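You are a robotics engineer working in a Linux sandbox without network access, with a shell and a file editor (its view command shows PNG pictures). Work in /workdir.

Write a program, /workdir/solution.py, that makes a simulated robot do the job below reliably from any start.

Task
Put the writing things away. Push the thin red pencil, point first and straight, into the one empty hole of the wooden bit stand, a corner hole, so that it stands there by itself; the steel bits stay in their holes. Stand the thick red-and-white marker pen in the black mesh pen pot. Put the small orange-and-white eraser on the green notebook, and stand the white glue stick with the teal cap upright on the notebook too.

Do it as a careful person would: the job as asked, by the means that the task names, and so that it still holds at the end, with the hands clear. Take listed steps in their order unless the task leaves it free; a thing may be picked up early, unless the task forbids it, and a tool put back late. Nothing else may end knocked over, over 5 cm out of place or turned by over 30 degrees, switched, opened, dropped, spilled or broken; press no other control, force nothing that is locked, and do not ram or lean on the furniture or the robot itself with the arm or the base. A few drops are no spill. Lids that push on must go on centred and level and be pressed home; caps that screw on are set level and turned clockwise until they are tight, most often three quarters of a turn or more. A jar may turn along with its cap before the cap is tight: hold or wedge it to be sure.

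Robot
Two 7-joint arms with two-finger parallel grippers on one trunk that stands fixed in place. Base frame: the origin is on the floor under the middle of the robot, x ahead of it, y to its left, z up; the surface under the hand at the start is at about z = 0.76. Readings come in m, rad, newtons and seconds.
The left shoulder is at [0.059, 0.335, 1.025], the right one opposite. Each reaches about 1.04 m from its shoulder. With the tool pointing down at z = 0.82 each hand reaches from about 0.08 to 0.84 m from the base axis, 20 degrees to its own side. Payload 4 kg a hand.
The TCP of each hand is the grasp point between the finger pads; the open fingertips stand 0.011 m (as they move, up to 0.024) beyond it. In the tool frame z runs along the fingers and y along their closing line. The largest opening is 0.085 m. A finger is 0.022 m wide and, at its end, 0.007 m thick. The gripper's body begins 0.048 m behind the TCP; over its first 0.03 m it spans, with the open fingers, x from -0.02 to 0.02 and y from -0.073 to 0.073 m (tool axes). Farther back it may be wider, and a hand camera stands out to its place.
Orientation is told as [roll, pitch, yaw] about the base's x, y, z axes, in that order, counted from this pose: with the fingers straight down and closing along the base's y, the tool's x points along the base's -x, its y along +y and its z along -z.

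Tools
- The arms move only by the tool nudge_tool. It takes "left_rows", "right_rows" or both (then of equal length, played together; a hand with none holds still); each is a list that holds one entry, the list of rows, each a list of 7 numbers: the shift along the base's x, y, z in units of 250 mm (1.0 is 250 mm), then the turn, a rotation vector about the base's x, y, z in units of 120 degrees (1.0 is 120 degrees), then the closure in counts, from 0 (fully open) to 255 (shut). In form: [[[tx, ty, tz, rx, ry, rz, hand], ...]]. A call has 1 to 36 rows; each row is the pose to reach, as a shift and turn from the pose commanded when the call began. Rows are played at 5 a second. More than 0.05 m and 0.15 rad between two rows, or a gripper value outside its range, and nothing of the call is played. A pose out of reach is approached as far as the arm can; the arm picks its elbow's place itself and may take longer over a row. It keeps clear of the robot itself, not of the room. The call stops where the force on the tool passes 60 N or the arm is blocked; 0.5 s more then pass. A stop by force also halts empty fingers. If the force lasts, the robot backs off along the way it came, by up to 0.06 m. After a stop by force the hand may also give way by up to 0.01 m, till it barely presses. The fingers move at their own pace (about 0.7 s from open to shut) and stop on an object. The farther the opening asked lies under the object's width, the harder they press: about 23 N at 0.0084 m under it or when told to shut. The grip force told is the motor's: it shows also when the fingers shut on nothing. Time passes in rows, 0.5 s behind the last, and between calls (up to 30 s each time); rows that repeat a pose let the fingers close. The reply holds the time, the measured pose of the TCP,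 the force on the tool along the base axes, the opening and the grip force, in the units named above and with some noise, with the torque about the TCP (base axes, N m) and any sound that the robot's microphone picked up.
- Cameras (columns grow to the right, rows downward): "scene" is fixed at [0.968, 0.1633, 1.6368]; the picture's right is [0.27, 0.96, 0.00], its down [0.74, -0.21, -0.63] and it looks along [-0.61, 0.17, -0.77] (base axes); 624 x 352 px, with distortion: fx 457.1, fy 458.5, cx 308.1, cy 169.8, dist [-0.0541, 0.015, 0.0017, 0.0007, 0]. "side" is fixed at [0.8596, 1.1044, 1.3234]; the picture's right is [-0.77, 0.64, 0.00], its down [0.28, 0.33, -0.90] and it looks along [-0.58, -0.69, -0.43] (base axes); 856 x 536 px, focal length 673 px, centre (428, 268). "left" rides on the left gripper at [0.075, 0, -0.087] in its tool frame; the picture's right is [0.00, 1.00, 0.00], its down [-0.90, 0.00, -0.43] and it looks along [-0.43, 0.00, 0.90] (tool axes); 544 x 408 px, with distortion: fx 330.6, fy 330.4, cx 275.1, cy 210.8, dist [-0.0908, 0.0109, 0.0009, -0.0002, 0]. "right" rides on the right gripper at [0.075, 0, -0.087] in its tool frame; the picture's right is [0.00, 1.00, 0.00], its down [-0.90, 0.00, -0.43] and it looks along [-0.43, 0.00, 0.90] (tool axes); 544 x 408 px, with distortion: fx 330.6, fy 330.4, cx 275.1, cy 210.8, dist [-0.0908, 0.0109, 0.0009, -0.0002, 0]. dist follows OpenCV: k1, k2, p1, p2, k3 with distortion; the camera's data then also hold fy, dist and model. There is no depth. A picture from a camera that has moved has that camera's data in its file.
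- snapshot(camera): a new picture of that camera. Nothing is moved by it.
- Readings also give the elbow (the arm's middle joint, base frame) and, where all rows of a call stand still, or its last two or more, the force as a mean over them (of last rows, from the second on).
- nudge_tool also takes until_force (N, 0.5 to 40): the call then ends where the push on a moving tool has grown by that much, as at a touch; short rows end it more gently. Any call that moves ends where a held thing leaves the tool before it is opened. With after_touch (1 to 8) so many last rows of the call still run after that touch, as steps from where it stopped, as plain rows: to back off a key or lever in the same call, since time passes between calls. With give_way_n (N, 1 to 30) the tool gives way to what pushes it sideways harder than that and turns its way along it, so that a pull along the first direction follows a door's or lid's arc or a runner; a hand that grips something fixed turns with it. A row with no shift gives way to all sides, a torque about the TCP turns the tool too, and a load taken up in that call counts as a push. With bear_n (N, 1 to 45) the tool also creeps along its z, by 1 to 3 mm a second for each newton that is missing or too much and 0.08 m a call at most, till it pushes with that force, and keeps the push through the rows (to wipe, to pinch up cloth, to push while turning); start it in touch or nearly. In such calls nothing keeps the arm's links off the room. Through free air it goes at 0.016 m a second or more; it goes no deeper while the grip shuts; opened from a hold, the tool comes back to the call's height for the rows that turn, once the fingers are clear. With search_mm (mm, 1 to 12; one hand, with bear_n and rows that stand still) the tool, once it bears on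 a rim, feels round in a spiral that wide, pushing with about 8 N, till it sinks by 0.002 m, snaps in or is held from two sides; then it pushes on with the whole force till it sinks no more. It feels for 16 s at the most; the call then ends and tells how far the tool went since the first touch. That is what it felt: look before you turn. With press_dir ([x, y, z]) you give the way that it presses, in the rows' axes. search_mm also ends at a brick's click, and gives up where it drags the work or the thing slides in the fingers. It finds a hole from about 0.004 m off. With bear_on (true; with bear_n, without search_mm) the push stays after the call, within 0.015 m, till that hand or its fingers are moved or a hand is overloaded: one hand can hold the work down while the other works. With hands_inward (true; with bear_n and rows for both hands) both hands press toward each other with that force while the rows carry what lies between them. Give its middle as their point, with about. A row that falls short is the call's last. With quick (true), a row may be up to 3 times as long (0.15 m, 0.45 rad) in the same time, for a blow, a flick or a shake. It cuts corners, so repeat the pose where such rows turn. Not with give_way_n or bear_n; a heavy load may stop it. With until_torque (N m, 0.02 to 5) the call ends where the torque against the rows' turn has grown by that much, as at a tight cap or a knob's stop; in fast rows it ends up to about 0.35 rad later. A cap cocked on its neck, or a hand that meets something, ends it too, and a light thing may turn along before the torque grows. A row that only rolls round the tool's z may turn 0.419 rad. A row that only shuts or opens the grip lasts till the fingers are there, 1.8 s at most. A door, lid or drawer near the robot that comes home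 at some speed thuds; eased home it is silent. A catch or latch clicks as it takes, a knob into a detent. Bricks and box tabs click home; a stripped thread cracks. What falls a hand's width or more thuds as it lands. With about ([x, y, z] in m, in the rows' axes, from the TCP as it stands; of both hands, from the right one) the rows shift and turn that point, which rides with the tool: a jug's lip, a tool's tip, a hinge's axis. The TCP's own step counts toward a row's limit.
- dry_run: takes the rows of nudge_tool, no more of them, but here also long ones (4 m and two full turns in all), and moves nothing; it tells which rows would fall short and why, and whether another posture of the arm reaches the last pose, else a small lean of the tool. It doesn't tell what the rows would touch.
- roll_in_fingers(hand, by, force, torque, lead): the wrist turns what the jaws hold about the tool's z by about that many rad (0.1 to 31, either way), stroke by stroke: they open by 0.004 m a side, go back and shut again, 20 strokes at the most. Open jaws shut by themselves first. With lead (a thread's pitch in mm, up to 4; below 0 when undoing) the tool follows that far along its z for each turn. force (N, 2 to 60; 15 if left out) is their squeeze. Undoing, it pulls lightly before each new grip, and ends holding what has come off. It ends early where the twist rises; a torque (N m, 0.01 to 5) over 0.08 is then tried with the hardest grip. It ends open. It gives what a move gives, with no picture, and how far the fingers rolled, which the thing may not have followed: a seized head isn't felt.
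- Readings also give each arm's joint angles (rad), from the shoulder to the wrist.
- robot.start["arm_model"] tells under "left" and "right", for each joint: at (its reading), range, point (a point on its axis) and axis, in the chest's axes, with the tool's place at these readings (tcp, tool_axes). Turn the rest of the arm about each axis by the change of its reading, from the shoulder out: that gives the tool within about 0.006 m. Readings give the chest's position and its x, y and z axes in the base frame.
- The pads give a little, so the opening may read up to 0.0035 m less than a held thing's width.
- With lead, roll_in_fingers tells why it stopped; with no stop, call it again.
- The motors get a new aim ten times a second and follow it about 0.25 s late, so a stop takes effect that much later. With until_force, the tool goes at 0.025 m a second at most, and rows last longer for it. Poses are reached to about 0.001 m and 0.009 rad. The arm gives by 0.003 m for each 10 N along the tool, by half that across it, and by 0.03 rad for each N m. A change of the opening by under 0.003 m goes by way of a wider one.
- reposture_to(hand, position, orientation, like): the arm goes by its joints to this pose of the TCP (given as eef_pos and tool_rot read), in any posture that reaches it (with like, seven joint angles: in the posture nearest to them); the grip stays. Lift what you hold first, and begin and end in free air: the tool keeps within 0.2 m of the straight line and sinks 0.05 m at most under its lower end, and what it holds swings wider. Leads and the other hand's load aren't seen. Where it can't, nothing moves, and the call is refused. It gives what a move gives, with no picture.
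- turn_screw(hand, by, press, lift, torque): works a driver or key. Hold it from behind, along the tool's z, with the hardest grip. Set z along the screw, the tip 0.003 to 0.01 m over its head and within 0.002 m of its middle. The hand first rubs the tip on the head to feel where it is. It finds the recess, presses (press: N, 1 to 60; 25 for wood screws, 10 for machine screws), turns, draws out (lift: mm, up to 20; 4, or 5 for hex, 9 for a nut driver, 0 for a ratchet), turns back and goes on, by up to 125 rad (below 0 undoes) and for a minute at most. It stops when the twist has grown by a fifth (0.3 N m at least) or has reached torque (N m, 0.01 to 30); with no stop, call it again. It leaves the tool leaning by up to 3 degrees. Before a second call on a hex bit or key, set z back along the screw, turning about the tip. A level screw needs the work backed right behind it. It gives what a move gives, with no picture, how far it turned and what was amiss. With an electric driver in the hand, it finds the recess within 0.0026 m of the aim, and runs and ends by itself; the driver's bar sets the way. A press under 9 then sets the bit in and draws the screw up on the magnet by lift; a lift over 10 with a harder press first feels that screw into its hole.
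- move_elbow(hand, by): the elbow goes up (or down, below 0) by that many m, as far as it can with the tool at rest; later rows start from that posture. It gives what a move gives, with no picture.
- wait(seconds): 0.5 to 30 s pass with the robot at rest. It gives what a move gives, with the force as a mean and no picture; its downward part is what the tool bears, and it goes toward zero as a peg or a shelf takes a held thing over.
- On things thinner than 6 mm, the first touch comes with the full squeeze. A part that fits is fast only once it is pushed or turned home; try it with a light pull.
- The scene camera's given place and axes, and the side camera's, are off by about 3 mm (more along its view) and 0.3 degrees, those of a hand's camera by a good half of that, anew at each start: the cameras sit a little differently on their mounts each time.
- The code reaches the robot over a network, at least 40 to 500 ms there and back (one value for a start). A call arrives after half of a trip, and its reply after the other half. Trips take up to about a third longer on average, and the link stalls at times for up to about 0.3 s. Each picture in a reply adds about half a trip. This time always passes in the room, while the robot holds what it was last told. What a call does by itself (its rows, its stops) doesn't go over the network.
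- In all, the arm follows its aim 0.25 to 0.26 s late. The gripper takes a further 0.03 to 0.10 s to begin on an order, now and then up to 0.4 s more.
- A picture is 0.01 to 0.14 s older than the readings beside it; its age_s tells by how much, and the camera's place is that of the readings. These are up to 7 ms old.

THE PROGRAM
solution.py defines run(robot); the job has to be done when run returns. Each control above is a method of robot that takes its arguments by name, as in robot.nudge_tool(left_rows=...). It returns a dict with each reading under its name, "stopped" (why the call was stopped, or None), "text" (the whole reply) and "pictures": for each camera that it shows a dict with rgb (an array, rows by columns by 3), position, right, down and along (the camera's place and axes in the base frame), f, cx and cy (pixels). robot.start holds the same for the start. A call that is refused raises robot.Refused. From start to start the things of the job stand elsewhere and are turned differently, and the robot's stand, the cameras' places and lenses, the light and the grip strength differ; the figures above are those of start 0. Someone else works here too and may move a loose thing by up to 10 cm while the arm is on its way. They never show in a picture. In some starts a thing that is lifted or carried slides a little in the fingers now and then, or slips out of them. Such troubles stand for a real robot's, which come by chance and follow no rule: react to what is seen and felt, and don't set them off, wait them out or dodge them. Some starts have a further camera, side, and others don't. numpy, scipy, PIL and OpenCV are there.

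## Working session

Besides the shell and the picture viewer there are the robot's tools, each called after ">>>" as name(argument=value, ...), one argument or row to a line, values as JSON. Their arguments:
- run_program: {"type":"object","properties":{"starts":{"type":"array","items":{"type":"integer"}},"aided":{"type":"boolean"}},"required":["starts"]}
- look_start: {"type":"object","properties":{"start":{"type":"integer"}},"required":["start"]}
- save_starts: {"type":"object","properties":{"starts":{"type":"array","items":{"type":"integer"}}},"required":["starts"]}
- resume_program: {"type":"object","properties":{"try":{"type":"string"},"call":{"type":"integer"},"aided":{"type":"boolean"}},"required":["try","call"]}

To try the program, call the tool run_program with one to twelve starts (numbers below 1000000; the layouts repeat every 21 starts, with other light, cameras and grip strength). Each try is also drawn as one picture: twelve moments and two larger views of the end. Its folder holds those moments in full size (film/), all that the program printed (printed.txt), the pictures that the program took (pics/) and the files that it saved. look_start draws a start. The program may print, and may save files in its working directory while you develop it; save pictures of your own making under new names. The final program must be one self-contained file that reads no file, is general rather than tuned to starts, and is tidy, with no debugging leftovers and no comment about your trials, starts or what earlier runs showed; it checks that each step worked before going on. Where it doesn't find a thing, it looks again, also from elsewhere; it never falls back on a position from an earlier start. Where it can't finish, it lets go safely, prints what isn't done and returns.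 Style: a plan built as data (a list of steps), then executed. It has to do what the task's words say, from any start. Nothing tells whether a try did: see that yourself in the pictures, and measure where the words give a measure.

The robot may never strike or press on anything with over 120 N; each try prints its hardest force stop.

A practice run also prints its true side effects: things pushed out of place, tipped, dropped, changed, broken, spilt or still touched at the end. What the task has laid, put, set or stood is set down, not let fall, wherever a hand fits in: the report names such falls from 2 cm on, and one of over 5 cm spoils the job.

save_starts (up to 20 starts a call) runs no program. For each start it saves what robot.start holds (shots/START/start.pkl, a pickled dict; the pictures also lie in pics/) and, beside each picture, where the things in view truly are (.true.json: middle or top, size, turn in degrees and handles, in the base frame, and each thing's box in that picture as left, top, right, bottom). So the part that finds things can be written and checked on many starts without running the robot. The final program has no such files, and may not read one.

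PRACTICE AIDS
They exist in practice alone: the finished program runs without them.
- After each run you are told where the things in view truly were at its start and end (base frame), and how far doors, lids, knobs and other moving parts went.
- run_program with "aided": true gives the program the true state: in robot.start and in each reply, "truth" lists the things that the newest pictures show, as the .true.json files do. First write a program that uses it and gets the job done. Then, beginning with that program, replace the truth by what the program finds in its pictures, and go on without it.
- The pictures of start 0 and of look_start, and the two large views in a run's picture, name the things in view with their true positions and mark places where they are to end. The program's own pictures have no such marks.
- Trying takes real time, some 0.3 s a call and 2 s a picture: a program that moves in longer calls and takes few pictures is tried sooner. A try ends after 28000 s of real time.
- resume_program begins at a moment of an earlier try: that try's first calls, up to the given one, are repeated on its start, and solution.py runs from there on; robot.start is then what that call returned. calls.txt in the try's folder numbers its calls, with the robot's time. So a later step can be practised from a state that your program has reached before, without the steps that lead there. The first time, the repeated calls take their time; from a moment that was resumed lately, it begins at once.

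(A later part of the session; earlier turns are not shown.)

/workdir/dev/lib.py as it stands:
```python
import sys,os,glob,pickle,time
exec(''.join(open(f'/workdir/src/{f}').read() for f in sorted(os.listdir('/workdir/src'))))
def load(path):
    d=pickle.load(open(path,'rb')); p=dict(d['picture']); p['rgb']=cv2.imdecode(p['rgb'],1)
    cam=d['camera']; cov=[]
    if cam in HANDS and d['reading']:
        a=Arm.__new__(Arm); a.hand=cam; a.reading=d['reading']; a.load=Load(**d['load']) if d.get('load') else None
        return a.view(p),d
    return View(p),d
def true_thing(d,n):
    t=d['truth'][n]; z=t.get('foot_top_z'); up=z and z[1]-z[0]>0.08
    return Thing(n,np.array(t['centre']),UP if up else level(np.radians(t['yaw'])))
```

>>> run_program(
  starts=[283,284,285,286,287,288,289,290,291,292,293,294],
)

```text
start 283: the program ran to its end; ended at 157 s after 103 calls; force stops 0; side effects: none; picture: runs/069_start283/film.png
truly, at the start (base frame, m): pencil middle [0.52, -0.15, 0.764], turned -90.0 degrees; stand hole for the size eight star bit top [0.607, -0.072, 0.77], turned -90.0 degrees; marker pen middle [0.52, 0.05, 0.769], turned -90.0 degrees; pen pot middle [0.476, -0.353, 0.809], turned -156.0 degrees; eraser middle [0.654, 0.412, 0.766], turned 15.0 degrees; notebook middle [0.797, 0.076, 0.766], turned 80.0 degrees; glue stick middle [0.519, -0.44, 0.808], turned 6.0 degrees; small cross bit middle [0.607, -0.168, 0.783], turned 0.0 degrees; size twenty star bit middle [0.607, -0.144, 0.783], turned 0.0 degrees; size fifteen star bit middle [0.607, -0.12, 0.783], turned 0.0 degrees; size ten star bit middle [0.607, -0.096, 0.783], turned 0.0 degrees; narrow flat bit middle [0.633, -0.168, 0.783], turned 0.0 degrees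; four millimetre hex bit middle [0.633, -0.144, 0.783], turned 0.0 degrees; three millimetre hex bit middle [0.633, -0.12, 0.783], turned 0.0 degrees; bit stand middle [0.62, -0.12, 0.769], turned -90.0 degrees; two and a half millimetre hex bit middle [0.633, -0.096, 0.783], turned 0.0 degrees
truly, at the end (base frame, m): pencil middle [0.604, -0.075, 0.856], turned 33.0 degrees; stand hole for the size eight star bit top [0.607, -0.072, 0.77], turned -90.0 degrees; marker pen middle [0.474, -0.348, 0.831], turned -72.0 degrees; pen pot middle [0.476, -0.353, 0.809], turned -156.0 degrees; eraser middle [0.745, 0.09, 0.779], turned -40.0 degrees; notebook middle [0.797, 0.076, 0.766], turned 80.0 degrees; glue stick middle [0.825, 0.077, 0.821], turned -80.0 degrees
truly, parts that move: calliper slide slides from 0 (shut) to 100 (open) mm: -0 at the start, -0 to -0 on the way, -0 at the end

start 284: the program ran to its end; ended at 212 s after 117 calls; force stops 0; side effects: none; picture: runs/069_start284/film.png
truly, at the start (base frame, m): pencil middle [0.42, 0.4, 0.764], turned -90.0 degrees; stand hole for the size eight star bit top [0.507, 0.478, 0.77], turned -90.0 degrees; marker pen middle [0.42, 0.6, 0.769], turned -90.0 degrees; pen pot middle [0.497, 0.101, 0.809], turned 36.0 degrees; eraser middle [0.429, 0.833, 0.766], turned -17.0 degrees; notebook middle [0.703, 0.67, 0.766], turned -87.0 degrees; glue stick middle [0.469, 0.259, 0.808], turned 85.0 degrees; size ten star bit middle [0.507, 0.454, 0.783], turned 0.0 degrees; size fifteen star bit middle [0.507, 0.43, 0.783], turned 0.0 degrees; two millimetre hex bit middle [0.533, 0.478, 0.783], turned 0.0 degrees; two and a half millimetre hex bit middle [0.533, 0.454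, 0.783], turned 0.0 degrees; size twenty star bit middle [0.507, 0.406, 0.783], turned 0.0 degrees; three millimetre hex bit middle [0.533, 0.43, 0.783], turned 0.0 degrees; bit stand middle [0.52, 0.43, 0.769], turned -90.0 degrees; small cross bit middle [0.507, 0.382, 0.783], turned 0.0 degrees; four millimetre hex bit middle [0.533, 0.406, 0.783], turned 0.0 degrees
truly, at the end (base frame, m): pencil middle [0.501, 0.479, 0.856], turned -7.0 degrees; stand hole for the size eight star bit top [0.504, 0.478, 0.77], turned -89.0 degrees; marker pen middle [0.496, 0.096, 0.831], turned -65.0 degrees; pen pot middle [0.497, 0.101, 0.809], turned 36.0 degrees; eraser middle [0.648, 0.659, 0.779], turned -86.0 degrees; notebook middle [0.703, 0.67, 0.766], turned -87.0 degrees; glue stick middle [0.726, 0.67, 0.821], turned 77.0 degrees
  the pencil slipped out of the fingers

start 285: the program ran to its end; ended at 263 s after 160 calls; force stops 0; side effects: none; picture: runs/069_start285/film.png
truly, at the start (base frame, m): pencil middle [0.32, 0.45, 0.764], turned -90.0 degrees; stand hole for the size eight star bit top [0.407, 0.528, 0.77], turned -90.0 degrees; marker pen middle [0.32, 0.65, 0.769], turned -90.0 degrees; pen pot middle [0.33, 0.221, 0.809], turned 152.0 degrees; eraser middle [0.355, 0.925, 0.766], turned -94.0 degrees; notebook middle [0.676, 0.694, 0.766], turned 113.0 degrees; glue stick middle [0.441, 0.154, 0.808], turned 52.0 degrees; three millimetre hex bit middle [0.433, 0.48, 0.783], turned 0.0 degrees; size fifteen star bit middle [0.407, 0.48, 0.783], turned 0.0 degrees; two and a half millimetre hex bit middle [0.433, 0.504, 0.783], turned 0.0 degrees; size ten star bit middle [0.407, 0.504, 0.783], turned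 0.0 degrees; four millimetre hex bit middle [0.433, 0.456, 0.783], turned 0.0 degrees; size twenty star bit middle [0.407, 0.456, 0.783], turned 0.0 degrees; two millimetre hex bit middle [0.433, 0.528, 0.783], turned 0.0 degrees; small cross bit middle [0.407, 0.432, 0.783], turned 0.0 degrees; narrow flat bit middle [0.433, 0.432, 0.783], turned 0.0 degrees
truly, at the end (base frame, m): pencil middle [0.411, 0.531, 0.856], turned -142.0 degrees; stand hole for the size eight star bit top [0.408, 0.528, 0.77], turned -90.0 degrees; marker pen middle [0.344, 0.237, 0.831], turned -124.0 degrees; pen pot middle [0.33, 0.221, 0.809], turned 152.0 degrees; eraser middle [0.61, 0.669, 0.779], turned -156.0 degrees; notebook middle [0.676, 0.694, 0.766], turned 113.0 degrees; glue stick middle [0.679, 0.697, 0.821], turned -15.0 degrees; two millimetre hex bit middle [0.434, 0.528, 0.783], turned 2.0 degrees; size ten star bit middle [0.408, 0.504, 0.783], turned 0.0 degrees; two and a half millimetre hex bit middle [0.434, 0.504, 0.783], turned 0.0 degrees; size fifteen star bit middle [0.408, 0.48, 0.783], turned -2.0 degrees
  the pencil slipped out of the fingers
  the marker slipped out of the fingers
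  the marker slipped out of the fingers over the pot

start 286: the program ran to its end; ended at 173 s after 109 calls; force stops 0; side effects: none; picture: runs/069_start286/film.png
truly, at the start (base frame, m): pencil middle [0.509, -0.014, 0.764], turned -135.0 degrees; stand hole for the size eight star bit top [0.626, -0.021, 0.77], turned -135.0 degrees; marker pen middle [0.651, 0.127, 0.769], turned -135.0 degrees; pen pot middle [0.325, -0.189, 0.809], turned 68.0 degrees; eraser middle [0.894, 0.221, 0.766], turned 119.0 degrees; notebook middle [0.838, 0.056, 0.766], turned 132.0 degrees; glue stick middle [0.552, -0.163, 0.808], turned 170.0 degrees; small cross bit middle [0.558, -0.088, 0.783], turned -45.0 degrees; narrow flat bit middle [0.576, -0.107, 0.783], turned -45.0 degrees; size twenty star bit middle [0.575, -0.071, 0.783], turned -45.0 degrees; four millimetre hex bit middle [0.593, -0.09, 0.783], turned -45.0 degrees; size fifteen star bit middle [0.592, -0.054, 0.783], turned -45.0 degrees; three millimetre hex bit middle [0.61, -0.073, 0.783], turned -45.0 degrees; right slotted screw middle [0.564, -0.332, 0.777], turned -129.0 degrees; bit stand middle [0.601, -0.064, 0.769], turned -135.0 degrees; screw test block middle [0.587, -0.304, 0.77], turned -129.0 degrees
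truly, at the end (base frame, m): pencil middle [0.626, -0.026, 0.856], turned 93.0 degrees; stand hole for the size eight star bit top [0.626, -0.021, 0.77], turned -135.0 degrees; marker pen middle [0.324, -0.188, 0.831], turned -117.0 degrees; pen pot middle [0.325, -0.189, 0.809], turned 68.0 degrees; eraser middle [0.857, 0.078, 0.779], turned 101.0 degrees; notebook middle [0.838, 0.056, 0.766], turned 132.0 degrees; glue stick middle [0.798, 0.03, 0.821], turned -150.0 degrees; right lamp switch middle [0.571, -1.018, 1.124], turned to 9.0 degrees (shut -9.0, open 9.0); ring light switch middle [0.61, -0.978, 1.124], turned to 9.0 degrees (shut -9.0, open 9.0)
truly, parts that move: right lamp switch turns from -9 (shut) to 9 (open) degrees: 9 at the start, 9 to 9 on the way, 9 at the end; ring light switch turns from -9 (shut) to 9 (open) degrees: 9 at the start, 9 to 9 on the way, 9 at the end

start 287: the program ran to its end; ended at 183 s after 122 calls; force stops 0; side effects: none; picture: runs/069_start287/film.png
truly, at the start (base frame, m): pencil middle [0.509, 0.057, 0.764], turned -135.0 degrees; stand hole for the size eight star bit top [0.626, 0.05, 0.77], turned -135.0 degrees; marker pen middle [0.651, 0.198, 0.769], turned -135.0 degrees; pen pot middle [0.335, -0.171, 0.809], turned -73.0 degrees; eraser middle [0.727, 0.27, 0.766], turned 126.0 degrees; notebook middle [0.868, -0.03, 0.766], turned 54.0 degrees; glue stick middle [0.495, 0.089, 0.808], turned 123.0 degrees; size fifteen star bit middle [0.592, 0.016, 0.783], turned -45.0 degrees; size twenty star bit middle [0.575, -0.001, 0.783], turned -45.0 degrees; size ten star bit middle [0.609, 0.033, 0.783], turned -45.0 degrees; small cross bit middle [0.558, -0.018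, 0.783], turned -45.0 degrees; bit stand middle [0.601, 0.007, 0.769], turned -135.0 degrees; four millimetre hex bit middle [0.593, -0.019, 0.783], turned -45.0 degrees; three millimetre hex bit middle [0.61, -0.002, 0.783], turned -45.0 degrees; two and a half millimetre hex bit middle [0.627, 0.015, 0.783], turned -45.0 degrees; narrow flat bit middle [0.576, -0.036, 0.783], turned -45.0 degrees
truly, at the end (base frame, m): pencil middle [0.621, 0.049, 0.856], turned 26.0 degrees; stand hole for the size eight star bit top [0.625, 0.05, 0.77], turned -135.0 degrees; marker pen middle [0.331, -0.171, 0.831], turned -116.0 degrees; pen pot middle [0.335, -0.171, 0.809], turned -73.0 degrees; eraser middle [0.834, 0.003, 0.779], turned 142.0 degrees; notebook middle [0.868, -0.03, 0.766], turned 54.0 degrees; glue stick middle [0.891, -0.045, 0.821], turned -168.0 degrees; right lamp switch middle [0.571, -0.947, 1.124], turned to 9.0 degrees (shut -9.0, open 9.0); ring light switch middle [0.61, -0.907, 1.124], turned to 9.0 degrees (shut -9.0, open 9.0); left lamp switch middle [0.65, -0.868, 1.124], turned to 9.0 degrees (shut -9.0, open 9.0)
truly, parts that move: right lamp switch turns from -9 (shut) to 9 (open) degrees: 9 at the start, 9 to 9 on the way, 9 at the end; ring light switch turns from -9 (shut) to 9 (open) degrees: 9 at the start, 9 to 9 on the way, 9 at the end; left lamp switch turns from -9 (shut) to 9 (open) degrees: 9 at the start, 9 to 9 on the way, 9 at the end

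start 288: the program ran to its end; ended at 295 s after 186 calls; force stops 0; side effects: none; picture: runs/069_start288/film.png
truly, at the start (base frame, m): pencil middle [0.544, -0.049, 0.764], turned -135.0 degrees; stand hole for the size eight star bit top [0.661, -0.056, 0.77], turned -135.0 degrees; marker pen middle [0.686, 0.092, 0.769], turned -135.0 degrees; pen pot middle [0.537, -0.262, 0.809], turned -13.0 degrees; eraser middle [0.776, 0.228, 0.766], turned -57.0 degrees; notebook middle [0.875, 0.006, 0.766], turned 49.0 degrees; glue stick middle [0.531, -0.012, 0.808], turned -165.0 degrees; size ten star bit middle [0.644, -0.073, 0.783], turned -45.0 degrees; size fifteen star bit middle [0.627, -0.09, 0.783], turned -45.0 degrees; size twenty star bit middle [0.61, -0.107, 0.783], turned -45.0 degrees
truly, at the end (base frame, m): pencil middle [0.662, -0.06, 0.856], turned 113.0 degrees; stand hole for the size eight star bit top [0.661, -0.056, 0.77], turned -135.0 degrees; marker pen middle [0.536, -0.268, 0.831], turned -72.0 degrees; pen pot middle [0.537, -0.262, 0.809], turned -13.0 degrees; eraser middle [0.841, 0.043, 0.779], turned -176.0 degrees; notebook middle [0.875, 0.006, 0.766], turned 49.0 degrees; glue stick middle [0.891, -0.006, 0.821], turned -176.0 degrees
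  the left hand can't get at the notebook
  the left hand can't get at the notebook
  the eraser slipped out of the fingers
  the eraser lies face down

start 289: the program ran to its end; ended at 523 s after 307 calls; force stops 0; side effects: none; picture: runs/069_start289/film.png
truly, at the start (base frame, m): pencil middle [0.544, 0.021, 0.764], turned -135.0 degrees; stand hole for the size eight star bit top [0.661, 0.015, 0.77], turned -135.0 degrees; marker pen middle [0.686, 0.163, 0.769], turned -135.0 degrees; pen pot middle [0.498, -0.226, 0.809], turned 71.0 degrees; eraser middle [0.837, 0.364, 0.766], turned -160.0 degrees; notebook middle [0.928, -0.006, 0.766], turned -122.0 degrees; glue stick middle [0.355, -0.211, 0.808], turned -70.0 degrees; small cross bit middle [0.593, -0.053, 0.783], turned -45.0 degrees; narrow flat bit middle [0.612, -0.071, 0.783], turned -45.0 degrees; size twenty star bit middle [0.61, -0.036, 0.783], turned -45.0 degrees; four millimetre hex bit middle [0.629, -0.054, 0.783], turned -45.0 degrees; size fifteen star bit middle [0.627, -0.019, 0.783], turned -45.0 degrees; three millimetre hex bit middle [0.646, -0.037, 0.783], turned -45.0 degrees; screw test block middle [0.622, -0.269, 0.77], turned -129.0 degrees; bit stand middle [0.636, -0.028, 0.769], turned -135.0 degrees; size ten star bit middle [0.644, -0.002, 0.783], turned -45.0 degrees
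truly, at the end (base frame, m): pencil middle [0.657, 0.023, 0.856], turned -115.0 degrees; stand hole for the size eight star bit top [0.656, 0.019, 0.77], turned -132.0 degrees; marker pen middle [0.501, -0.234, 0.831], turned -56.0 degrees; pen pot middle [0.498, -0.226, 0.809], turned 71.0 degrees; eraser middle [0.865, 0.025, 0.779], turned 148.0 degrees; notebook middle [0.928, -0.006, 0.766], turned -122.0 degrees; glue stick middle [0.912, -0.034, 0.821], turned -16.0 degrees; right lamp switch middle [0.606, -0.982, 1.124], turned to 9.0 degrees (shut -9.0, open 9.0)
truly, parts that move: right lamp switch turns from -9 (shut) to 9 (open) degrees: 9 at the start, 9 to 9 on the way, 9 at the end
  the pencil toppled in the hole
  the pencil doesn't meet the stand where it should
  the pencil toppled in the hole
  the pencil slipped out of the fingers
  the pencil is nowhere to be seen
  the marker slipped out of the fingers
  the marker slipped out of the fingers

start 290: the program ran to its end; ended at 390 s after 263 calls; force stops 0; side effects: none; picture: runs/069_start290/film.png
truly, at the start (base frame, m): pencil middle [0.32, 0.35, 0.764], turned -90.0 degrees; stand hole for the size eight star bit top [0.407, 0.428, 0.77], turned -90.0 degrees; marker pen middle [0.32, 0.55, 0.769], turned -90.0 degrees; pen pot middle [0.394, 0.202, 0.809], turned 10.0 degrees; eraser middle [0.318, 0.878, 0.766], turned 28.0 degrees; notebook middle [0.55, 0.579, 0.766], turned -6.0 degrees; glue stick middle [0.283, 0.297, 0.808], turned 32.0 degrees; two millimetre hex bit middle [0.433, 0.428, 0.783], turned 0.0 degrees; size ten star bit middle [0.407, 0.404, 0.783], turned 0.0 degrees; two and a half millimetre hex bit middle [0.433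, 0.404, 0.783], turned 0.0 degrees; size fifteen star bit middle [0.407, 0.38, 0.783], turned 0.0 degrees; three millimetre hex bit middle [0.433, 0.38, 0.783], turned 0.0 degrees; bit stand middle [0.42, 0.38, 0.769], turned -90.0 degrees; size twenty star bit middle [0.407, 0.356, 0.783], turned 0.0 degrees; four millimetre hex bit middle [0.433, 0.356, 0.783], turned 0.0 degrees; cross screwdriver middle [0.604, 0.415, 0.771], turned 3.0 degrees
truly, at the end (base frame, m): pencil middle [0.409, 0.425, 0.856], turned 147.0 degrees; stand hole for the size eight star bit top [0.406, 0.428, 0.77], turned -89.0 degrees; marker pen middle [0.396, 0.201, 0.831], turned -134.0 degrees; pen pot middle [0.394, 0.202, 0.809], turned 10.0 degrees; eraser middle [0.516, 0.536, 0.779], turned -38.0 degrees; notebook middle [0.55, 0.579, 0.766], turned -6.0 degrees; glue stick middle [0.553, 0.603, 0.821], turned 134.0 degrees
  the pencil slipped out of the fingers
  the pencil slipped out of the fingers
  the pencil doesn't meet the stand where it should
  the pencil doesn't meet the stand where it should
  the pencil slipped out of the fingers
  the pencil slipped out of the fingers

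start 291: the program ran to its end; ended at 332 s after 194 calls; force stops 0; side effects: none; picture: runs/069_start291/film.png
truly, at the start (base frame, m): pencil middle [0.57, -0.2, 0.764], turned -90.0 degrees; stand hole for the size eight star bit top [0.657, -0.122, 0.77], turned -90.0 degrees; marker pen middle [0.57, 0.0, 0.769], turned -90.0 degrees; pen pot middle [0.618, -0.362, 0.809], turned 174.0 degrees; eraser middle [0.595, 0.394, 0.766], turned 117.0 degrees; notebook middle [0.732, 0.089, 0.766], turned -52.0 degrees; glue stick middle [0.652, -0.44, 0.808], turned -62.0 degrees; size ten star bit middle [0.657, -0.146, 0.783], turned 0.0 degrees
truly, at the end (base frame, m): pencil middle [0.652, -0.12, 0.856], turned -73.0 degrees; stand hole for the size eight star bit top [0.654, -0.123, 0.77], turned -89.0 degrees; marker pen middle [0.622, -0.381, 0.831], turned 101.0 degrees; pen pot middle [0.618, -0.362, 0.809], turned 174.0 degrees; eraser middle [0.772, 0.118, 0.779], turned 7.0 degrees; notebook middle [0.732, 0.089, 0.766], turned -52.0 degrees; glue stick middle [0.711, 0.073, 0.821], turned -112.0 degrees
truly, parts that move: calliper slide slides from 0 (shut) to 100 (open) mm: -0 at the start, -0 to -0 on the way, -0 at the end
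  the pencil didn't stand by itself
  the marker slipped out of the fingers over the pot
  the eraser slipped out of the fingers
  the eraser slipped out of the fingers

start 292: the program ran to its end; ended at 181 s after 99 calls; force stops 0; side effects: none; picture: runs/069_start292/film.png
truly, at the start (base frame, m): pencil middle [0.544, 0.021, 0.764], turned -135.0 degrees; stand hole for the size eight star bit top [0.661, 0.015, 0.77], turned -135.0 degrees; marker pen middle [0.686, 0.163, 0.769], turned -135.0 degrees; pen pot middle [0.4, -0.081, 0.809], turned -59.0 degrees; eraser middle [0.617, 0.153, 0.766], turned 51.0 degrees; notebook middle [0.881, 0.038, 0.766], turned -136.0 degrees; glue stick middle [0.37, -0.192, 0.808], turned -119.0 degrees; small cross bit middle [0.593, -0.053, 0.783], turned -45.0 degrees; size twenty star bit middle [0.61, -0.036, 0.783], turned -45.0 degrees; size fifteen star bit middle [0.627, -0.019, 0.783], turned -45.0 degrees; narrow flat bit middle [0.612, -0.071, 0.783], turned -45.0 degrees; size ten star bit middle [0.644, -0.002, 0.783], turned -45.0 degrees; right slotted screw middle [0.6, -0.297, 0.777], turned -129.0 degrees; left slotted screw middle [0.615, -0.278, 0.777], turned -129.0 degrees; right cross screw middle [0.63, -0.259, 0.777], turned -129.0 degrees; four millimetre hex bit middle [0.629, -0.054, 0.783], turned -45.0 degrees
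truly, at the end (base frame, m): pencil middle [0.662, 0.011, 0.856], turned 104.0 degrees; stand hole for the size eight star bit top [0.661, 0.015, 0.77], turned -135.0 degrees; marker pen middle [0.399, -0.08, 0.831], turned -115.0 degrees; pen pot middle [0.4, -0.081, 0.809], turned -59.0 degrees; eraser middle [0.865, 0.094, 0.779], turned 14.0 degrees; notebook middle [0.881, 0.038, 0.766], turned -136.0 degrees; glue stick middle [0.895, 0.019, 0.821], turned -178.0 degrees

start 293: the program ran to its end; ended at 229 s after 145 calls; force stops 0; side effects: none; picture: runs/069_start293/film.png
truly, at the start (base frame, m): pencil middle [0.509, -0.014, 0.764], turned -135.0 degrees; stand hole for the size eight star bit top [0.626, -0.021, 0.77], turned -135.0 degrees; marker pen middle [0.651, 0.127, 0.769], turned -135.0 degrees; pen pot middle [0.445, -0.242, 0.809], turned 59.0 degrees; eraser middle [0.706, 0.245, 0.766], turned 24.0 degrees; notebook middle [0.849, -0.091, 0.766], turned -130.0 degrees; glue stick middle [0.513, -0.059, 0.808], turned -147.0 degrees; left slotted screw middle [0.579, -0.313, 0.777], turned -129.0 degrees; small cross bit middle [0.558, -0.088, 0.783], turned -45.0 degrees; narrow flat bit middle [0.576, -0.107, 0.783], turned -45.0 degrees; left cross screw middle [0.61, -0.276, 0.777], turned -129.0 degrees; screw test block middle [0.587, -0.304, 0.77], turned -129.0 degrees; size twenty star bit middle [0.575, -0.071, 0.783], turned -45.0 degrees; four millimetre hex bit middle [0.593, -0.09, 0.783], turned -45.0 degrees; size ten star bit middle [0.609, -0.037, 0.783], turned -45.0 degrees; size fifteen star bit middle [0.592, -0.054, 0.783], turned -45.0 degrees
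truly, at the end (base frame, m): pencil middle [0.633, -0.028, 0.856], turned 145.0 degrees; stand hole for the size eight star bit top [0.631, -0.027, 0.77], turned -139.0 degrees; marker pen middle [0.446, -0.242, 0.831], turned -102.0 degrees; pen pot middle [0.445, -0.242, 0.809], turned 59.0 degrees; eraser middle [0.828, -0.039, 0.779], turned -24.0 degrees; notebook middle [0.849, -0.091, 0.766], turned -130.0 degrees; glue stick middle [0.828, -0.117, 0.821], turned 4.0 degrees; right lamp switch middle [0.571, -1.018, 1.124], turned to 9.0 degrees (shut -9.0, open 9.0); ring light switch middle [0.61, -0.978, 1.124], turned to 9.0 degrees (shut -9.0, open 9.0)
truly, parts that move: right lamp switch turns from -9 (shut) to 9 (open) degrees: 9 at the start, 9 to 9 on the way, 9 at the end; ring light switch turns from -9 (shut) to 9 (open) degrees: 9 at the start, 9 to 9 on the way, 9 at the end
  the glue slipped out of the fingers

start 294: the program ran to its end; ended at 173 s after 110 calls; force stops 0; side effects: none; picture: runs/069_start294/film.png
truly, at the start (base frame, m): pencil middle [0.32, 0.35, 0.764], turned -90.0 degrees; stand hole for the size eight star bit top [0.407, 0.428, 0.77], turned -90.0 degrees; marker pen middle [0.32, 0.55, 0.769], turned -90.0 degrees; pen pot middle [0.39, 0.243, 0.809], turned 107.0 degrees; eraser middle [0.33, 0.765, 0.766], turned -62.0 degrees; notebook middle [0.55, 0.592, 0.766], turned 88.0 degrees; glue stick middle [0.436, 0.132, 0.808], turned 0.0 degrees; two millimetre hex bit middle [0.433, 0.428, 0.783], turned 0.0 degrees; two and a half millimetre hex bit middle [0.433, 0.404, 0.783], turned 0.0 degrees; size ten star bit middle [0.407, 0.404, 0.783], turned 0.0 degrees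; three millimetre hex bit middle [0.433, 0.38, 0.783], turned 0.0 degrees; size fifteen star bit middle [0.407, 0.38, 0.783], turned 0.0 degrees; four millimetre hex bit middle [0.433, 0.356, 0.783], turned 0.0 degrees; size twenty star bit middle [0.407, 0.356, 0.783], turned 0.0 degrees; bit stand middle [0.42, 0.38, 0.769], turned -90.0 degrees; narrow flat bit middle [0.433, 0.332, 0.783], turned 0.0 degrees
truly, at the end (base frame, m): pencil middle [0.403, 0.431, 0.856], turned -26.0 degrees; stand hole for the size eight star bit top [0.406, 0.429, 0.77], turned -89.0 degrees; marker pen middle [0.392, 0.248, 0.831], turned -80.0 degrees; pen pot middle [0.39, 0.243, 0.809], turned 107.0 degrees; eraser middle [0.499, 0.569, 0.779], turned -108.0 degrees; notebook middle [0.55, 0.592, 0.766], turned 88.0 degrees; glue stick middle [0.575, 0.595, 0.821], turned 86.0 degrees
```

```bash
cd /workdir && cp solution.py dev/good_069.py && grep -n -B12 -A6 "over the pot" runs/068_start273/log.txt | cut -c1-170; echo; head -c 1500 runs/069_start289/calls.txt; ls runs/069_start289/pics | wc -l
```

```text
249-    see marker 0.99 [0.339 0.694] 
250-    best_grip left [0.37 0.64 0.79 2.19 0.79] w0.018 cost 6.0 cpu 0.0
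251-#148 t206.8 nudge l n7 uf p[0.3744 0.6433 0.7865] y125 t45 w0.0441 f[-1.0 0.0 0.4] q[1.3 1.8 -0.7 0.8 -1.2]
252-#149 t208.0 nudge l n1 p[0.3741 0.6434 0.7865] y125 t45 w0.0168 f[0.2 -0.3 -0.7] q[1.3 1.8 -0.7 0.8 -1.2]
253-#150 t209.4 nudge l n4 p[0.3739 0.6450 0.8274] y125 t45 w0.0168 f[-0.1 0.1 -0.3] q[1.4 1.8 -0.6 0.9 -1.2]
254-    best_route to [0.42 0.41 1.03 1.83 -0.79] cost 6.2 cpu 0.5
255-#152 t214.7 nudge l n16 p[0.4164 0.4105 1.0286] y105 t-45 w0.0168 f[0.4 -0.4 -0.6] q[1.1 1.8 -0.9 1.8 -0.5]
256-#153 snap left
257-    see pot 0.70 [0.390 0.246] up 
258-    best_route to [0.39 0.26 1.01 1.83 -0.79] cost 2.2 cpu 0.5
259-#155 t217.6 nudge l n7 p[0.3840 0.2634 1.0122] y105 t-45 w0.0168 f[0.0 -0.1 -0.6] q[1.1 2.2 -0.9 1.4 -0.7]
260-#156 t222.8 nudge l n36 uf p[0.3872 0.2636 0.9288] y105 t-45 w0.0 f[-0.3 0.6 -0.1] q[1.0 2.3 -1.1 1.4 -0.4] STOP stopped in row 23 (left hand): the held thing left th
261:>>>   the marker slipped out of the fingers over the pot
262-    see marker 1.00 [0.390 0.246] up 
263-#157 t224.0 nudge l n1 p[0.3872 0.2635 0.9288] y105 t-45 w0.0397 f[-0.3 -0.5 -0.6] q[1.0 2.3 -1.1 1.4 -0.4]
264-#158 t225.6 nudge l n5 p[0.3878 0.2626 0.9988] y105 t-45 w0.0397 f[-0.2 -0.1 -0.6] q[1.1 2.2 -1.0 1.4 -0.6]
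265-#159 snap left
266-    find_in_pot 0.75 [-0.07 -0.10 0.99]  cpu 0.1
267-    see marker 0.75 [0.390 0.246] up 

1 5.6 s reposture_to
2 6.3 s dry_run
3 10.5 s nudge_tool
4 11.2 s dry_run
5 14.2 s nudge_tool
6 14.5 s snapshot
7 15.5 s dry_run
8 20.7 s nudge_tool
9 21.5 s dry_run
10 26.5 s nudge_tool
11 26.8 s snapshot
12 27.8 s dry_run
13 29.8 s nudge_tool
14 30.1 s snapshot
15 33.2 s nudge_tool
16 34.6 s nudge_tool
17 34.9 s snapshot
18 36.7 s nudge_tool
19 37.5 s dry_run
20 41.3 s nudge_tool
21 41.6 s snapshot
22 43.5 s nudge_tool
23 47.1 s nudge_tool
24 47.4 s snapshot
25 49.1 s nudge_tool
26 52.1 s nudge_tool
27 52.4 s snapshot
28 52.9 s snapshot
29 55.0 s nudge_tool
30 57.7 s nudge_tool
31 58.1 s snapshot
32 59.4 s nudge_tool
33 59.7 s snapshot
34 61.1 s nudge_tool
35 62.9 s nudge_tool
36 63.6 s dry_run
37 65.4 s nudge_tool
38 65.7 s snapshot
39 66.6 s dry_run
40 69.4 s nudge_tool
41 69.7 s snapshot
42 70.6 s dry_run
43 73.4 s nudge_tool
44 75.2 s nudge_tool
45 76.5 s nudge_tool
46 76.8 s snapshot
47 78.6 s nudge_tool
48 79.5 s dry_run
49 83.7 s nudge_tool
50 87.7 s nudge_tool
51 91.2 s nudge_tool
52 92.4 s nudge_tool
53 94.0 s nudge_tool
54 94.8 s dry_run
55 97.0 s nudge_tool
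56 97.3 s snapshot
57 100.6 s nudge_tool
58 106.2 s reposture_to
59 107.0 s dry_run
60 110.3 s nudge_tool
61 110.6 s snapshot
62 113.9 s nudge_tool
63 115.2 s nudge_tool
64 115.5 s snapshot
65 117.2 s nudge_tool
66 118.0 s dry_run
67 122.8 s nudge_tool
68 123.0 s snapshot
69 124.8 s nudge_tool
70 130.2 s nudge_tool
71 130.5 s snapshot
72 132.4 s nudge_tool
73 133.1 s dry_run
74 138.1 s nudge_tool
75 142.1 s nu190
```

View /workdir/runs/069_start289/film.png

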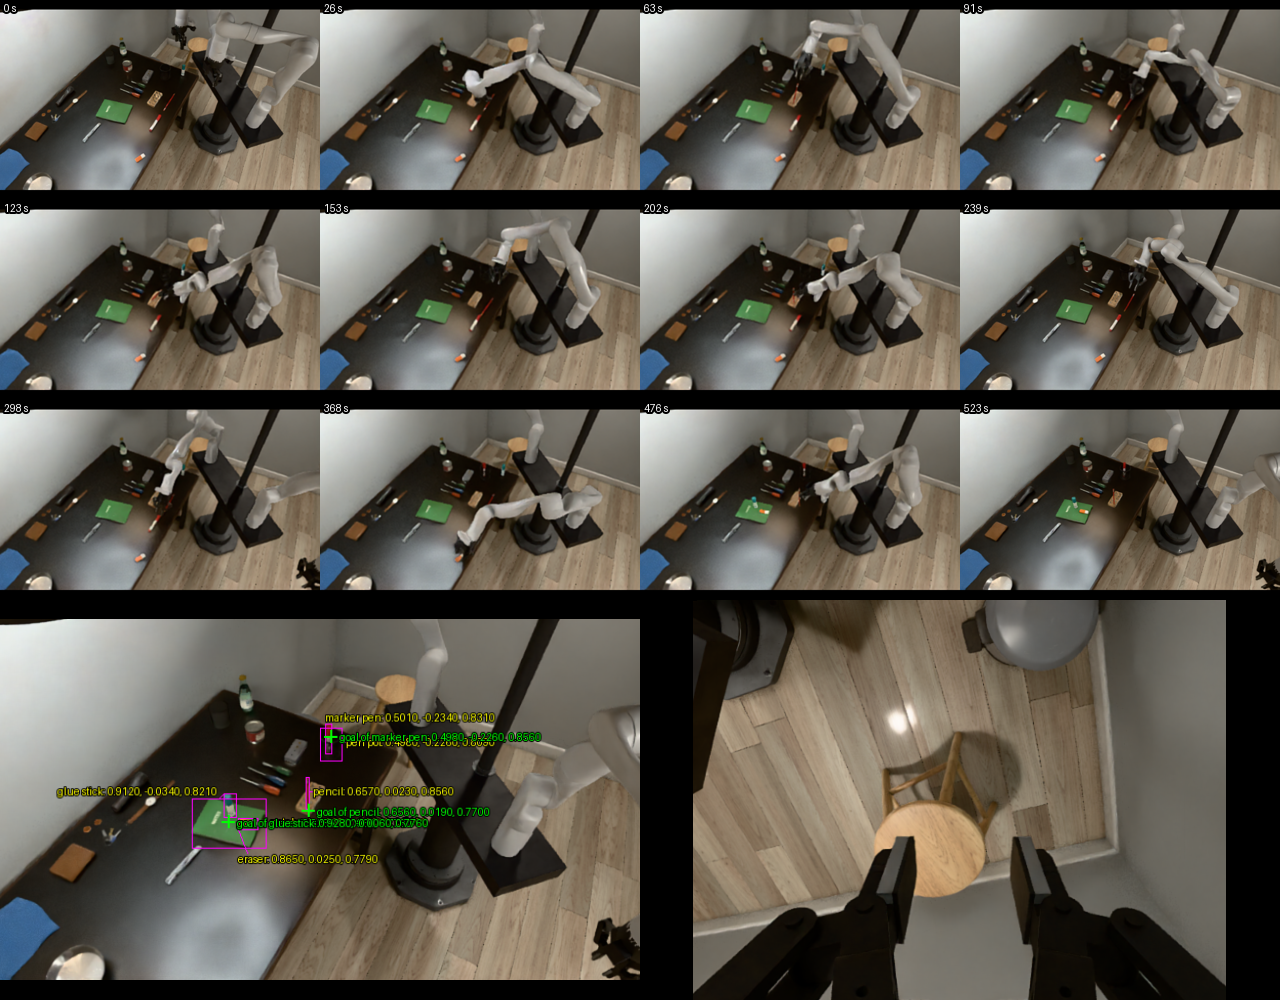

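```bash
cd /workdir && cat dev/t2.py; cat dev/mont.py; awk '$2>195 && $2<300' runs/069_start289/calls.txt | grep -v dry | tr '\n' ';' | sed 's/ s / /g; s/nudge_tool/n/g'; ls runs/069_start289/pics/*.png | xargs -n1 basename | tr '\n' ' '
```

```text
import json
exec(open('/workdir/dev/lib.py').read())
def pv(run,n):
    p=json.load(open(f'/workdir/runs/{run}/pics/{n}.json')); p['rgb']=cv2.imread(f'/workdir/runs/{run}/pics/{n}.png')[...,::-1].copy(); return View(p)
# mont.py out RUN:n RUN:n ...  -> montage of the snapshots that follow/equal call n
import sys,glob,pickle,cv2,numpy as np
ims=[]
for a in sys.argv[2:]:
    run,n=a.split(':'); fs=[f for f in sorted(glob.glob(f'/workdir/runs/{run}/v*.pkl')) if int(f[-7:-4])>=int(n)]
    d=pickle.load(open(fs[0],'rb')); im=cv2.imdecode(d['picture']['rgb'],1)[...,::-1]
    im=cv2.resize(np.ascontiguousarray(im),(544,408)); cv2.putText(im,run[4:]+':'+fs[0][-7:-4],(5,18),0,0.55,(0,255,255),1); ims.append(im)
k=2 if len(ims) in (2,4) else 3 if len(ims)>1 else 1
while len(ims)%k: ims.append(ims[0]*0)
cv2.imwrite(f'/workdir/view/{sys.argv[1]}.png',np.vstack([np.hstack(ims[i:i+k]) for i in range(0,len(ims),k)]))
109 195.8 n;110 198.8 n;111 199.2 snapshot;112 199.6 snapshot;113 201.6 n;114 204.4 n;115 204.7 snapshot;116 206.4 n;117 206.8 snapshot;118 208.2 n;119 208.4 snapshot;120 209.8 n;121 211.6 n;123 214.1 n;124 214.3 snapshot;126 218.0 n;127 218.3 snapshot;129 223.0 n;130 224.8 n;131 226.2 n;132 226.5 snapshot;133 228.3 n;135 235.3 n;136 236.7 n;137 238.5 n;138 238.8 snapshot;139 239.3 snapshot;140 239.7 snapshot;142 246.2 n;144 250.7 n;145 250.9 snapshot;146 251.5 snapshot;147 251.9 snapshot;148 252.4 snapshot;150 256.0 n;151 256.2 snapshot;153 261.5 n;154 261.8 snapshot;156 265.7 n;157 266.0 snapshot;159 269.6 n;160 269.9 snapshot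;162 273.6 n;163 273.9 snapshot;165 277.2 n;166 277.5 snapshot;168 281.6 n;169 282.1 snapshot;171 287.4 n;172 287.6 snapshot;174 290.4 n;175 290.7 snapshot;176 293.3 n;177 294.8 n;178 296.3 n;179 297.7 n;180 299.5 n;181 299.9 snapshot;000_left.png 000_right.png 000_scene.png 000_side.png 008_right.png 015_left.png 018_left.png 022_left.png 027_left.png 031_left.png 035_left.png 036_left.png 040_left.png 042_left.png 048_left.png 052_left.png 058_left.png 071_left.png 077_left.png 081_left.png 086_left.png 090_left.png 098_left.png 102_left.png 105_left.png 106_left.png 108_scene.png 109_side.png 114_left.png 118_left.png 122_left.png 126_left.png 130_left.png 134_left.png 137_left.png 138_left.png 142_left.png 144_left.png 146_left.png 152_left.png 155_left.png 161_left.png 168_left.png 169_scene.png 170_side.png 175_right.png 176_right.png 177_scene.png 178_side.png 181_right.png 184_right.png 188_right.png 191_right.png 194_right.png 197_right.png 201_right.png 204_right.png 207_right.png 214_right.png 217_right.png 220_right.png 223_right.png 226_right.png 233_right.png 236_right.png 239_right.png 246_right.png 253_right.png 258_left.png 262_left.png 268_left.png 275_left.png 282_left.png 285_left.png 291_left.png 298_left.png 301_scene.png 302_side.png 303_left.png 304_scene.png 305_side.png 308_left.png 311_left.png 314_left.png 319_left.png 322_left.png 325_left.png 326_left.png 329_left.png 331_left.png 336_left.png 340_left.png 343_scene.png 344_side.png 347_left.png 
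```

```bash
cd /workdir && sed -n 1,175p src/20_vision.py
```

```text
# ---------------------------------------------------------------- seeing

FOUND = 0.62    # a fit this good counts as a sighting
UNSEEN = 0.55   # what a hidden point adds to a fit


def colour_maps(rgb):
    """For each colour name, and for "edge", how much each pixel looks like it (0 to 1)."""
    rgb = rgb.astype(np.float32) / 255
    hue, sat, value = cv2.split(cv2.cvtColor(rgb, cv2.COLOR_RGB2HSV))
    contrast = cv2.morphologyEx(cv2.GaussianBlur(rgb, (0, 0), 1.0), cv2.MORPH_GRADIENT, np.ones((5, 5))).max(2)
    hue = (hue + 60) % 360 - 60
    coloured = ramp(sat * value, 0.05, 0.11)

    def hues(low, high, soft):
        return ramp(hue, low - soft, low + soft) * ramp(hue, high + soft, high - soft) * coloured

    lit = ramp(value, 0.22, 0.36)
    maps = {
        "red": hues(-16, 14, 3) * ramp(sat, 0.38, 0.58),
        "pink": hues(-16, 17, 4) * ramp(sat, 0.18, 0.32) * lit,
        "orange": hues(11.5, 38, 2) * ramp(sat - 0.14 * ramp(hue, 17, 29), 0.26, 0.42) * ramp(value, 0.26, 0.46),
        "tan": hues(20, 46, 4) * ramp(sat, 0.22, 0.40) * lit,
        "wood": hues(22, 42, 4) * ramp(sat, 0.22, 0.34) * ramp(sat, 0.82, 0.70) * ramp(value, 0.28, 0.44),
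        "green": hues(85, 145, 8) * ramp(sat, 0.18, 0.30),
        "teal": hues(155, 195, 6) * ramp(sat, 0.25, 0.42),
        "white": ramp(sat, 0.38, 0.24) * ramp(value, 0.15, 0.85),
        "edge": ramp(contrast, 0.06, 0.2),
    }
    maps["bright orange"] = maps["orange"] * ramp(value, 0.48, 0.68)
    return {name: image.astype(np.float32) for name, image in maps.items()}


def sample(image, pixels):
    """The image's values at pixel positions of any shape."""
    flat = np.clip(pixels, -9, 9999).reshape(-1, 2).astype(np.float32)
    padded = np.resize(flat, (len(flat) // 1024 + 1, 1024, 2))
    values = cv2.remap(image, padded, None, cv2.INTER_LINEAR, borderMode=cv2.BORDER_CONSTANT)
    return values.reshape(-1)[:len(flat)].reshape(pixels.shape[:-1])


class View:
    """A picture with its camera. `covered` lists corner sets of what blocks the view."""

    def __init__(self, picture, covered=()):
        self.rgb = np.asarray(picture["rgb"], np.uint8)
        self.eye = np.array(picture["position"], float)
        self.axes = np.array([picture[key] for key in ("right", "down", "along")], float)
        self.focal = np.array([picture["f"], picture.get("fy", picture["f"])], float)
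        self.middle = np.array([picture["cx"], picture["cy"]], float)
        self.dist = np.array(picture.get("dist", np.zeros(5)), float)
        self.colour = colour_maps(self.rgb)
        self.shade = np.log(self.rgb.astype(np.float32).mean(2) + 12)
        self.open = np.ones(self.rgb.shape[:2], np.float32)
        for corners in covered:
            hull = cv2.convexHull(np.round(self.project(corners, limit=9.0)).astype(np.int32))
            cv2.fillConvexPoly(self.open, hull, 0.0)

    def project(self, points, limit=1.3):
        local = (np.asarray(points) - self.eye) @ self.axes.T
        depth = np.maximum(local[..., 2], 1e-3)
        x, y = np.clip(local[..., 0] / depth, -limit, limit), np.clip(local[..., 1] / depth, -limit, limit)
        k1, k2, p1, p2 = self.dist[:4]
        r2 = np.minimum(x * x + y * y, 2.0)
        scale = 1 + r2 * (k1 + k2 * r2)
        u = x * scale + 2 * p1 * x * y + p2 * (r2 + 2 * x * x)
        v = y * scale + 2 * p2 * x * y + p1 * (r2 + 2 * y * y)
        return np.stack([u, v], -1) * self.focal + self.middle

    def rays(self, pixels):
        matrix = np.array([[self.focal[0], 0, self.middle[0]], [0, self.focal[1], self.middle[1]], [0, 0, 1]])
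        flat = cv2.undistortPoints(np.array(pixels, float).reshape(-1, 1, 2), matrix, self.dist)[:, 0]
        return unit(np.column_stack([flat, np.ones(len(flat))]) @ self.axes)

    def on_plane(self, pixels, z):
        rays = self.rays(pixels)
        return self.eye + rays * ((z - self.eye[2]) / np.minimum(rays[:, 2:], -1e-3))

    def shows(self, points):
        """The share of these points that is in the picture and not covered."""
        return float(sample(self.open, self.project(points)).mean())

    def match(self, kind, centres, axes, tops=UP):
        """How well the picture agrees (0 to 1) with a thing of this kind at each of many poses."""
        end_on = 0.0
        if kind.round:
            tops = self.eye - centres
            tops = tops - axes * (tops * axes).sum(-1, keepdims=True)
            end_on = ramp(np.linalg.norm(tops, axis=-1), 0.06, 0.025)
        tops = unit(np.broadcast_to(tops, centres.shape))
        frames = np.stack([axes, np.cross(tops, axes), tops], 1)
        total = 0.0
        for colour, wanted, weight, points in kind.patches:
            pixels = self.project(centres[:, None] + points @ frames)
            value, seen = sample(self.colour[colour], pixels), sample(self.open, pixels)
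            agreement = (seen * (value if wanted else 1 - value) + (1 - seen) * UNSEEN).mean(1)
            if colour != kind.key:
                agreement += end_on * (UNSEEN - agreement)
            total = total + weight * np.log(0.1 + 0.9 * agreement)
        return np.exp(total / sum(patch[2] for patch in kind.patches))


def climb(score, start, steps, shrinks=5):
    """Pattern search for the best parameters; `score` rates many sets at once."""
    best, moves = np.array(start, float), grid(*[(0, -1, 1)] * len(steps)) * steps
    for _ in range(40):
        scores = score(best + moves)
        index = int(np.argmax(scores))
        best = best + moves[index]
        if index == 0:
            moves, shrinks = moves / 2, shrinks - 1
            if shrinks == 0:
                break
    return best, float(scores[index])


def in_workspace(points):
    return (points[..., 0] > 0.15) & (points[..., 0] < 1.2) & (np.abs(points[..., 1]) < 1.2)


def find(view, name, support=TABLE, upright=0, near=None, within=0.15, avoid=(), on_edge=False):
    """The best fit of a thing that rests at the height `support`, or None. It lies level, or
    stands with its x pointing up (`upright` 1) or down (-1). `near` is an earlier fit; a rod is
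    taken to have stayed there unless another place is clearly better."""
    kind = ERASER_ON_EDGE if on_edge else KINDS[name]
    z = support + kind.size[0 if upright else 2] / 2
    mask = (view.colour[kind.key] * view.open > 0.5).astype(np.uint8)
    _, labels, stats, _ = cv2.connectedComponentsWithStats(mask)
    if len(rows) < 4:
        return None
    seeds = view.on_plane(np.column_stack([columns, rows]), z + upright * kind.key_x)
    pixel_area = (np.linalg.norm(seeds - view.eye, axis=1) / view.focal[0]) ** 2
    keep = in_workspace(seeds) & (stats[labels[rows, columns], cv2.CC_STAT_AREA] * pixel_area < 0.06)
    if near:
        keep &= np.linalg.norm(seeds[:, :2] - near.centre[:2], axis=1) < within + abs(kind.key_x)
    for place in avoid:
        keep &= np.linalg.norm(seeds[:, :2] - place[:2], axis=1) > kind.size[0] / 2
    if not keep.any():
        return None
    cell = max(0.005, kind.size[1] / 5)
    seeds = seeds[keep]
    seeds = seeds[np.unique(np.round(seeds[:, :2] / cell), axis=0, return_index=True)[1], :2]
    seeds = seeds[::len(seeds) // 700 + 1]
    if near and not kind.round:     # its middle may be hidden
        seeds = np.vstack([seeds, near.centre[:2] + disc(3.7 * cell, cell / 2)])
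    yaws = [0.0] if upright else np.linspace(-np.pi, np.pi, 60 if name == "pencil" else 24, endpoint=False)

    def poses(params):
        axes = np.tile(upright * UP, (len(params), 1)) if upright else level(params[:, 2])
        return np.column_stack([params[:, :2], np.full(len(params), z)]), axes

    def score(params):
        return view.match(kind, *poses(params))

    def fit_from(guess):
        params, quality = climb(score, guess, [0.004, 0.004, 0.06])
        return Thing(name, *(value[0] for value in poses(params[None])), quality, on_edge)

    guesses = np.column_stack([np.repeat(seeds, len(yaws), 0), np.tile(yaws, len(seeds))])
    if not upright:
        guesses[:, :2] -= kind.key_x * level(guesses[:, 2])[:, :2]
    scores = score(guesses)
    fits = []
    for _ in range(4):
        guess = guesses[np.argmax(scores)]
        fits.append(fit_from(guess))
        alike = np.linalg.norm(guesses[:, :2] - guess[:2], axis=1) < 0.03
        scores[alike & (np.abs(wrap(guesses[:, 2] - guess[2])) < 0.8)] = 0.0
    if not near or not kind.round:
        return max(fits, key=lambda fit: fit.score)
    fits.append(fit_from([*near.centre[:2], near.yaw]))
    return max(fits, key=lambda fit: fit.score + 0.06 * fit.agrees(near))
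```

```bash
cd /workdir && python - <<'E'
import cv2,numpy as np
r='runs/069_start289/pics/'
ims=[]
for n in ['168_left','169_scene','170_side','175_right','176_right','181_right']:
    im=cv2.resize(cv2.imread(r+n+'.png'),(544,408)); cv2.putText(im,n,(5,18),0,0.55,(0,255,255),1); ims.append(im)
cv2.imwrite('view/m.png',np.vstack([np.hstack(ims[:3]),np.hstack(ims[3:])]))
E
```

```text
(no output)
```

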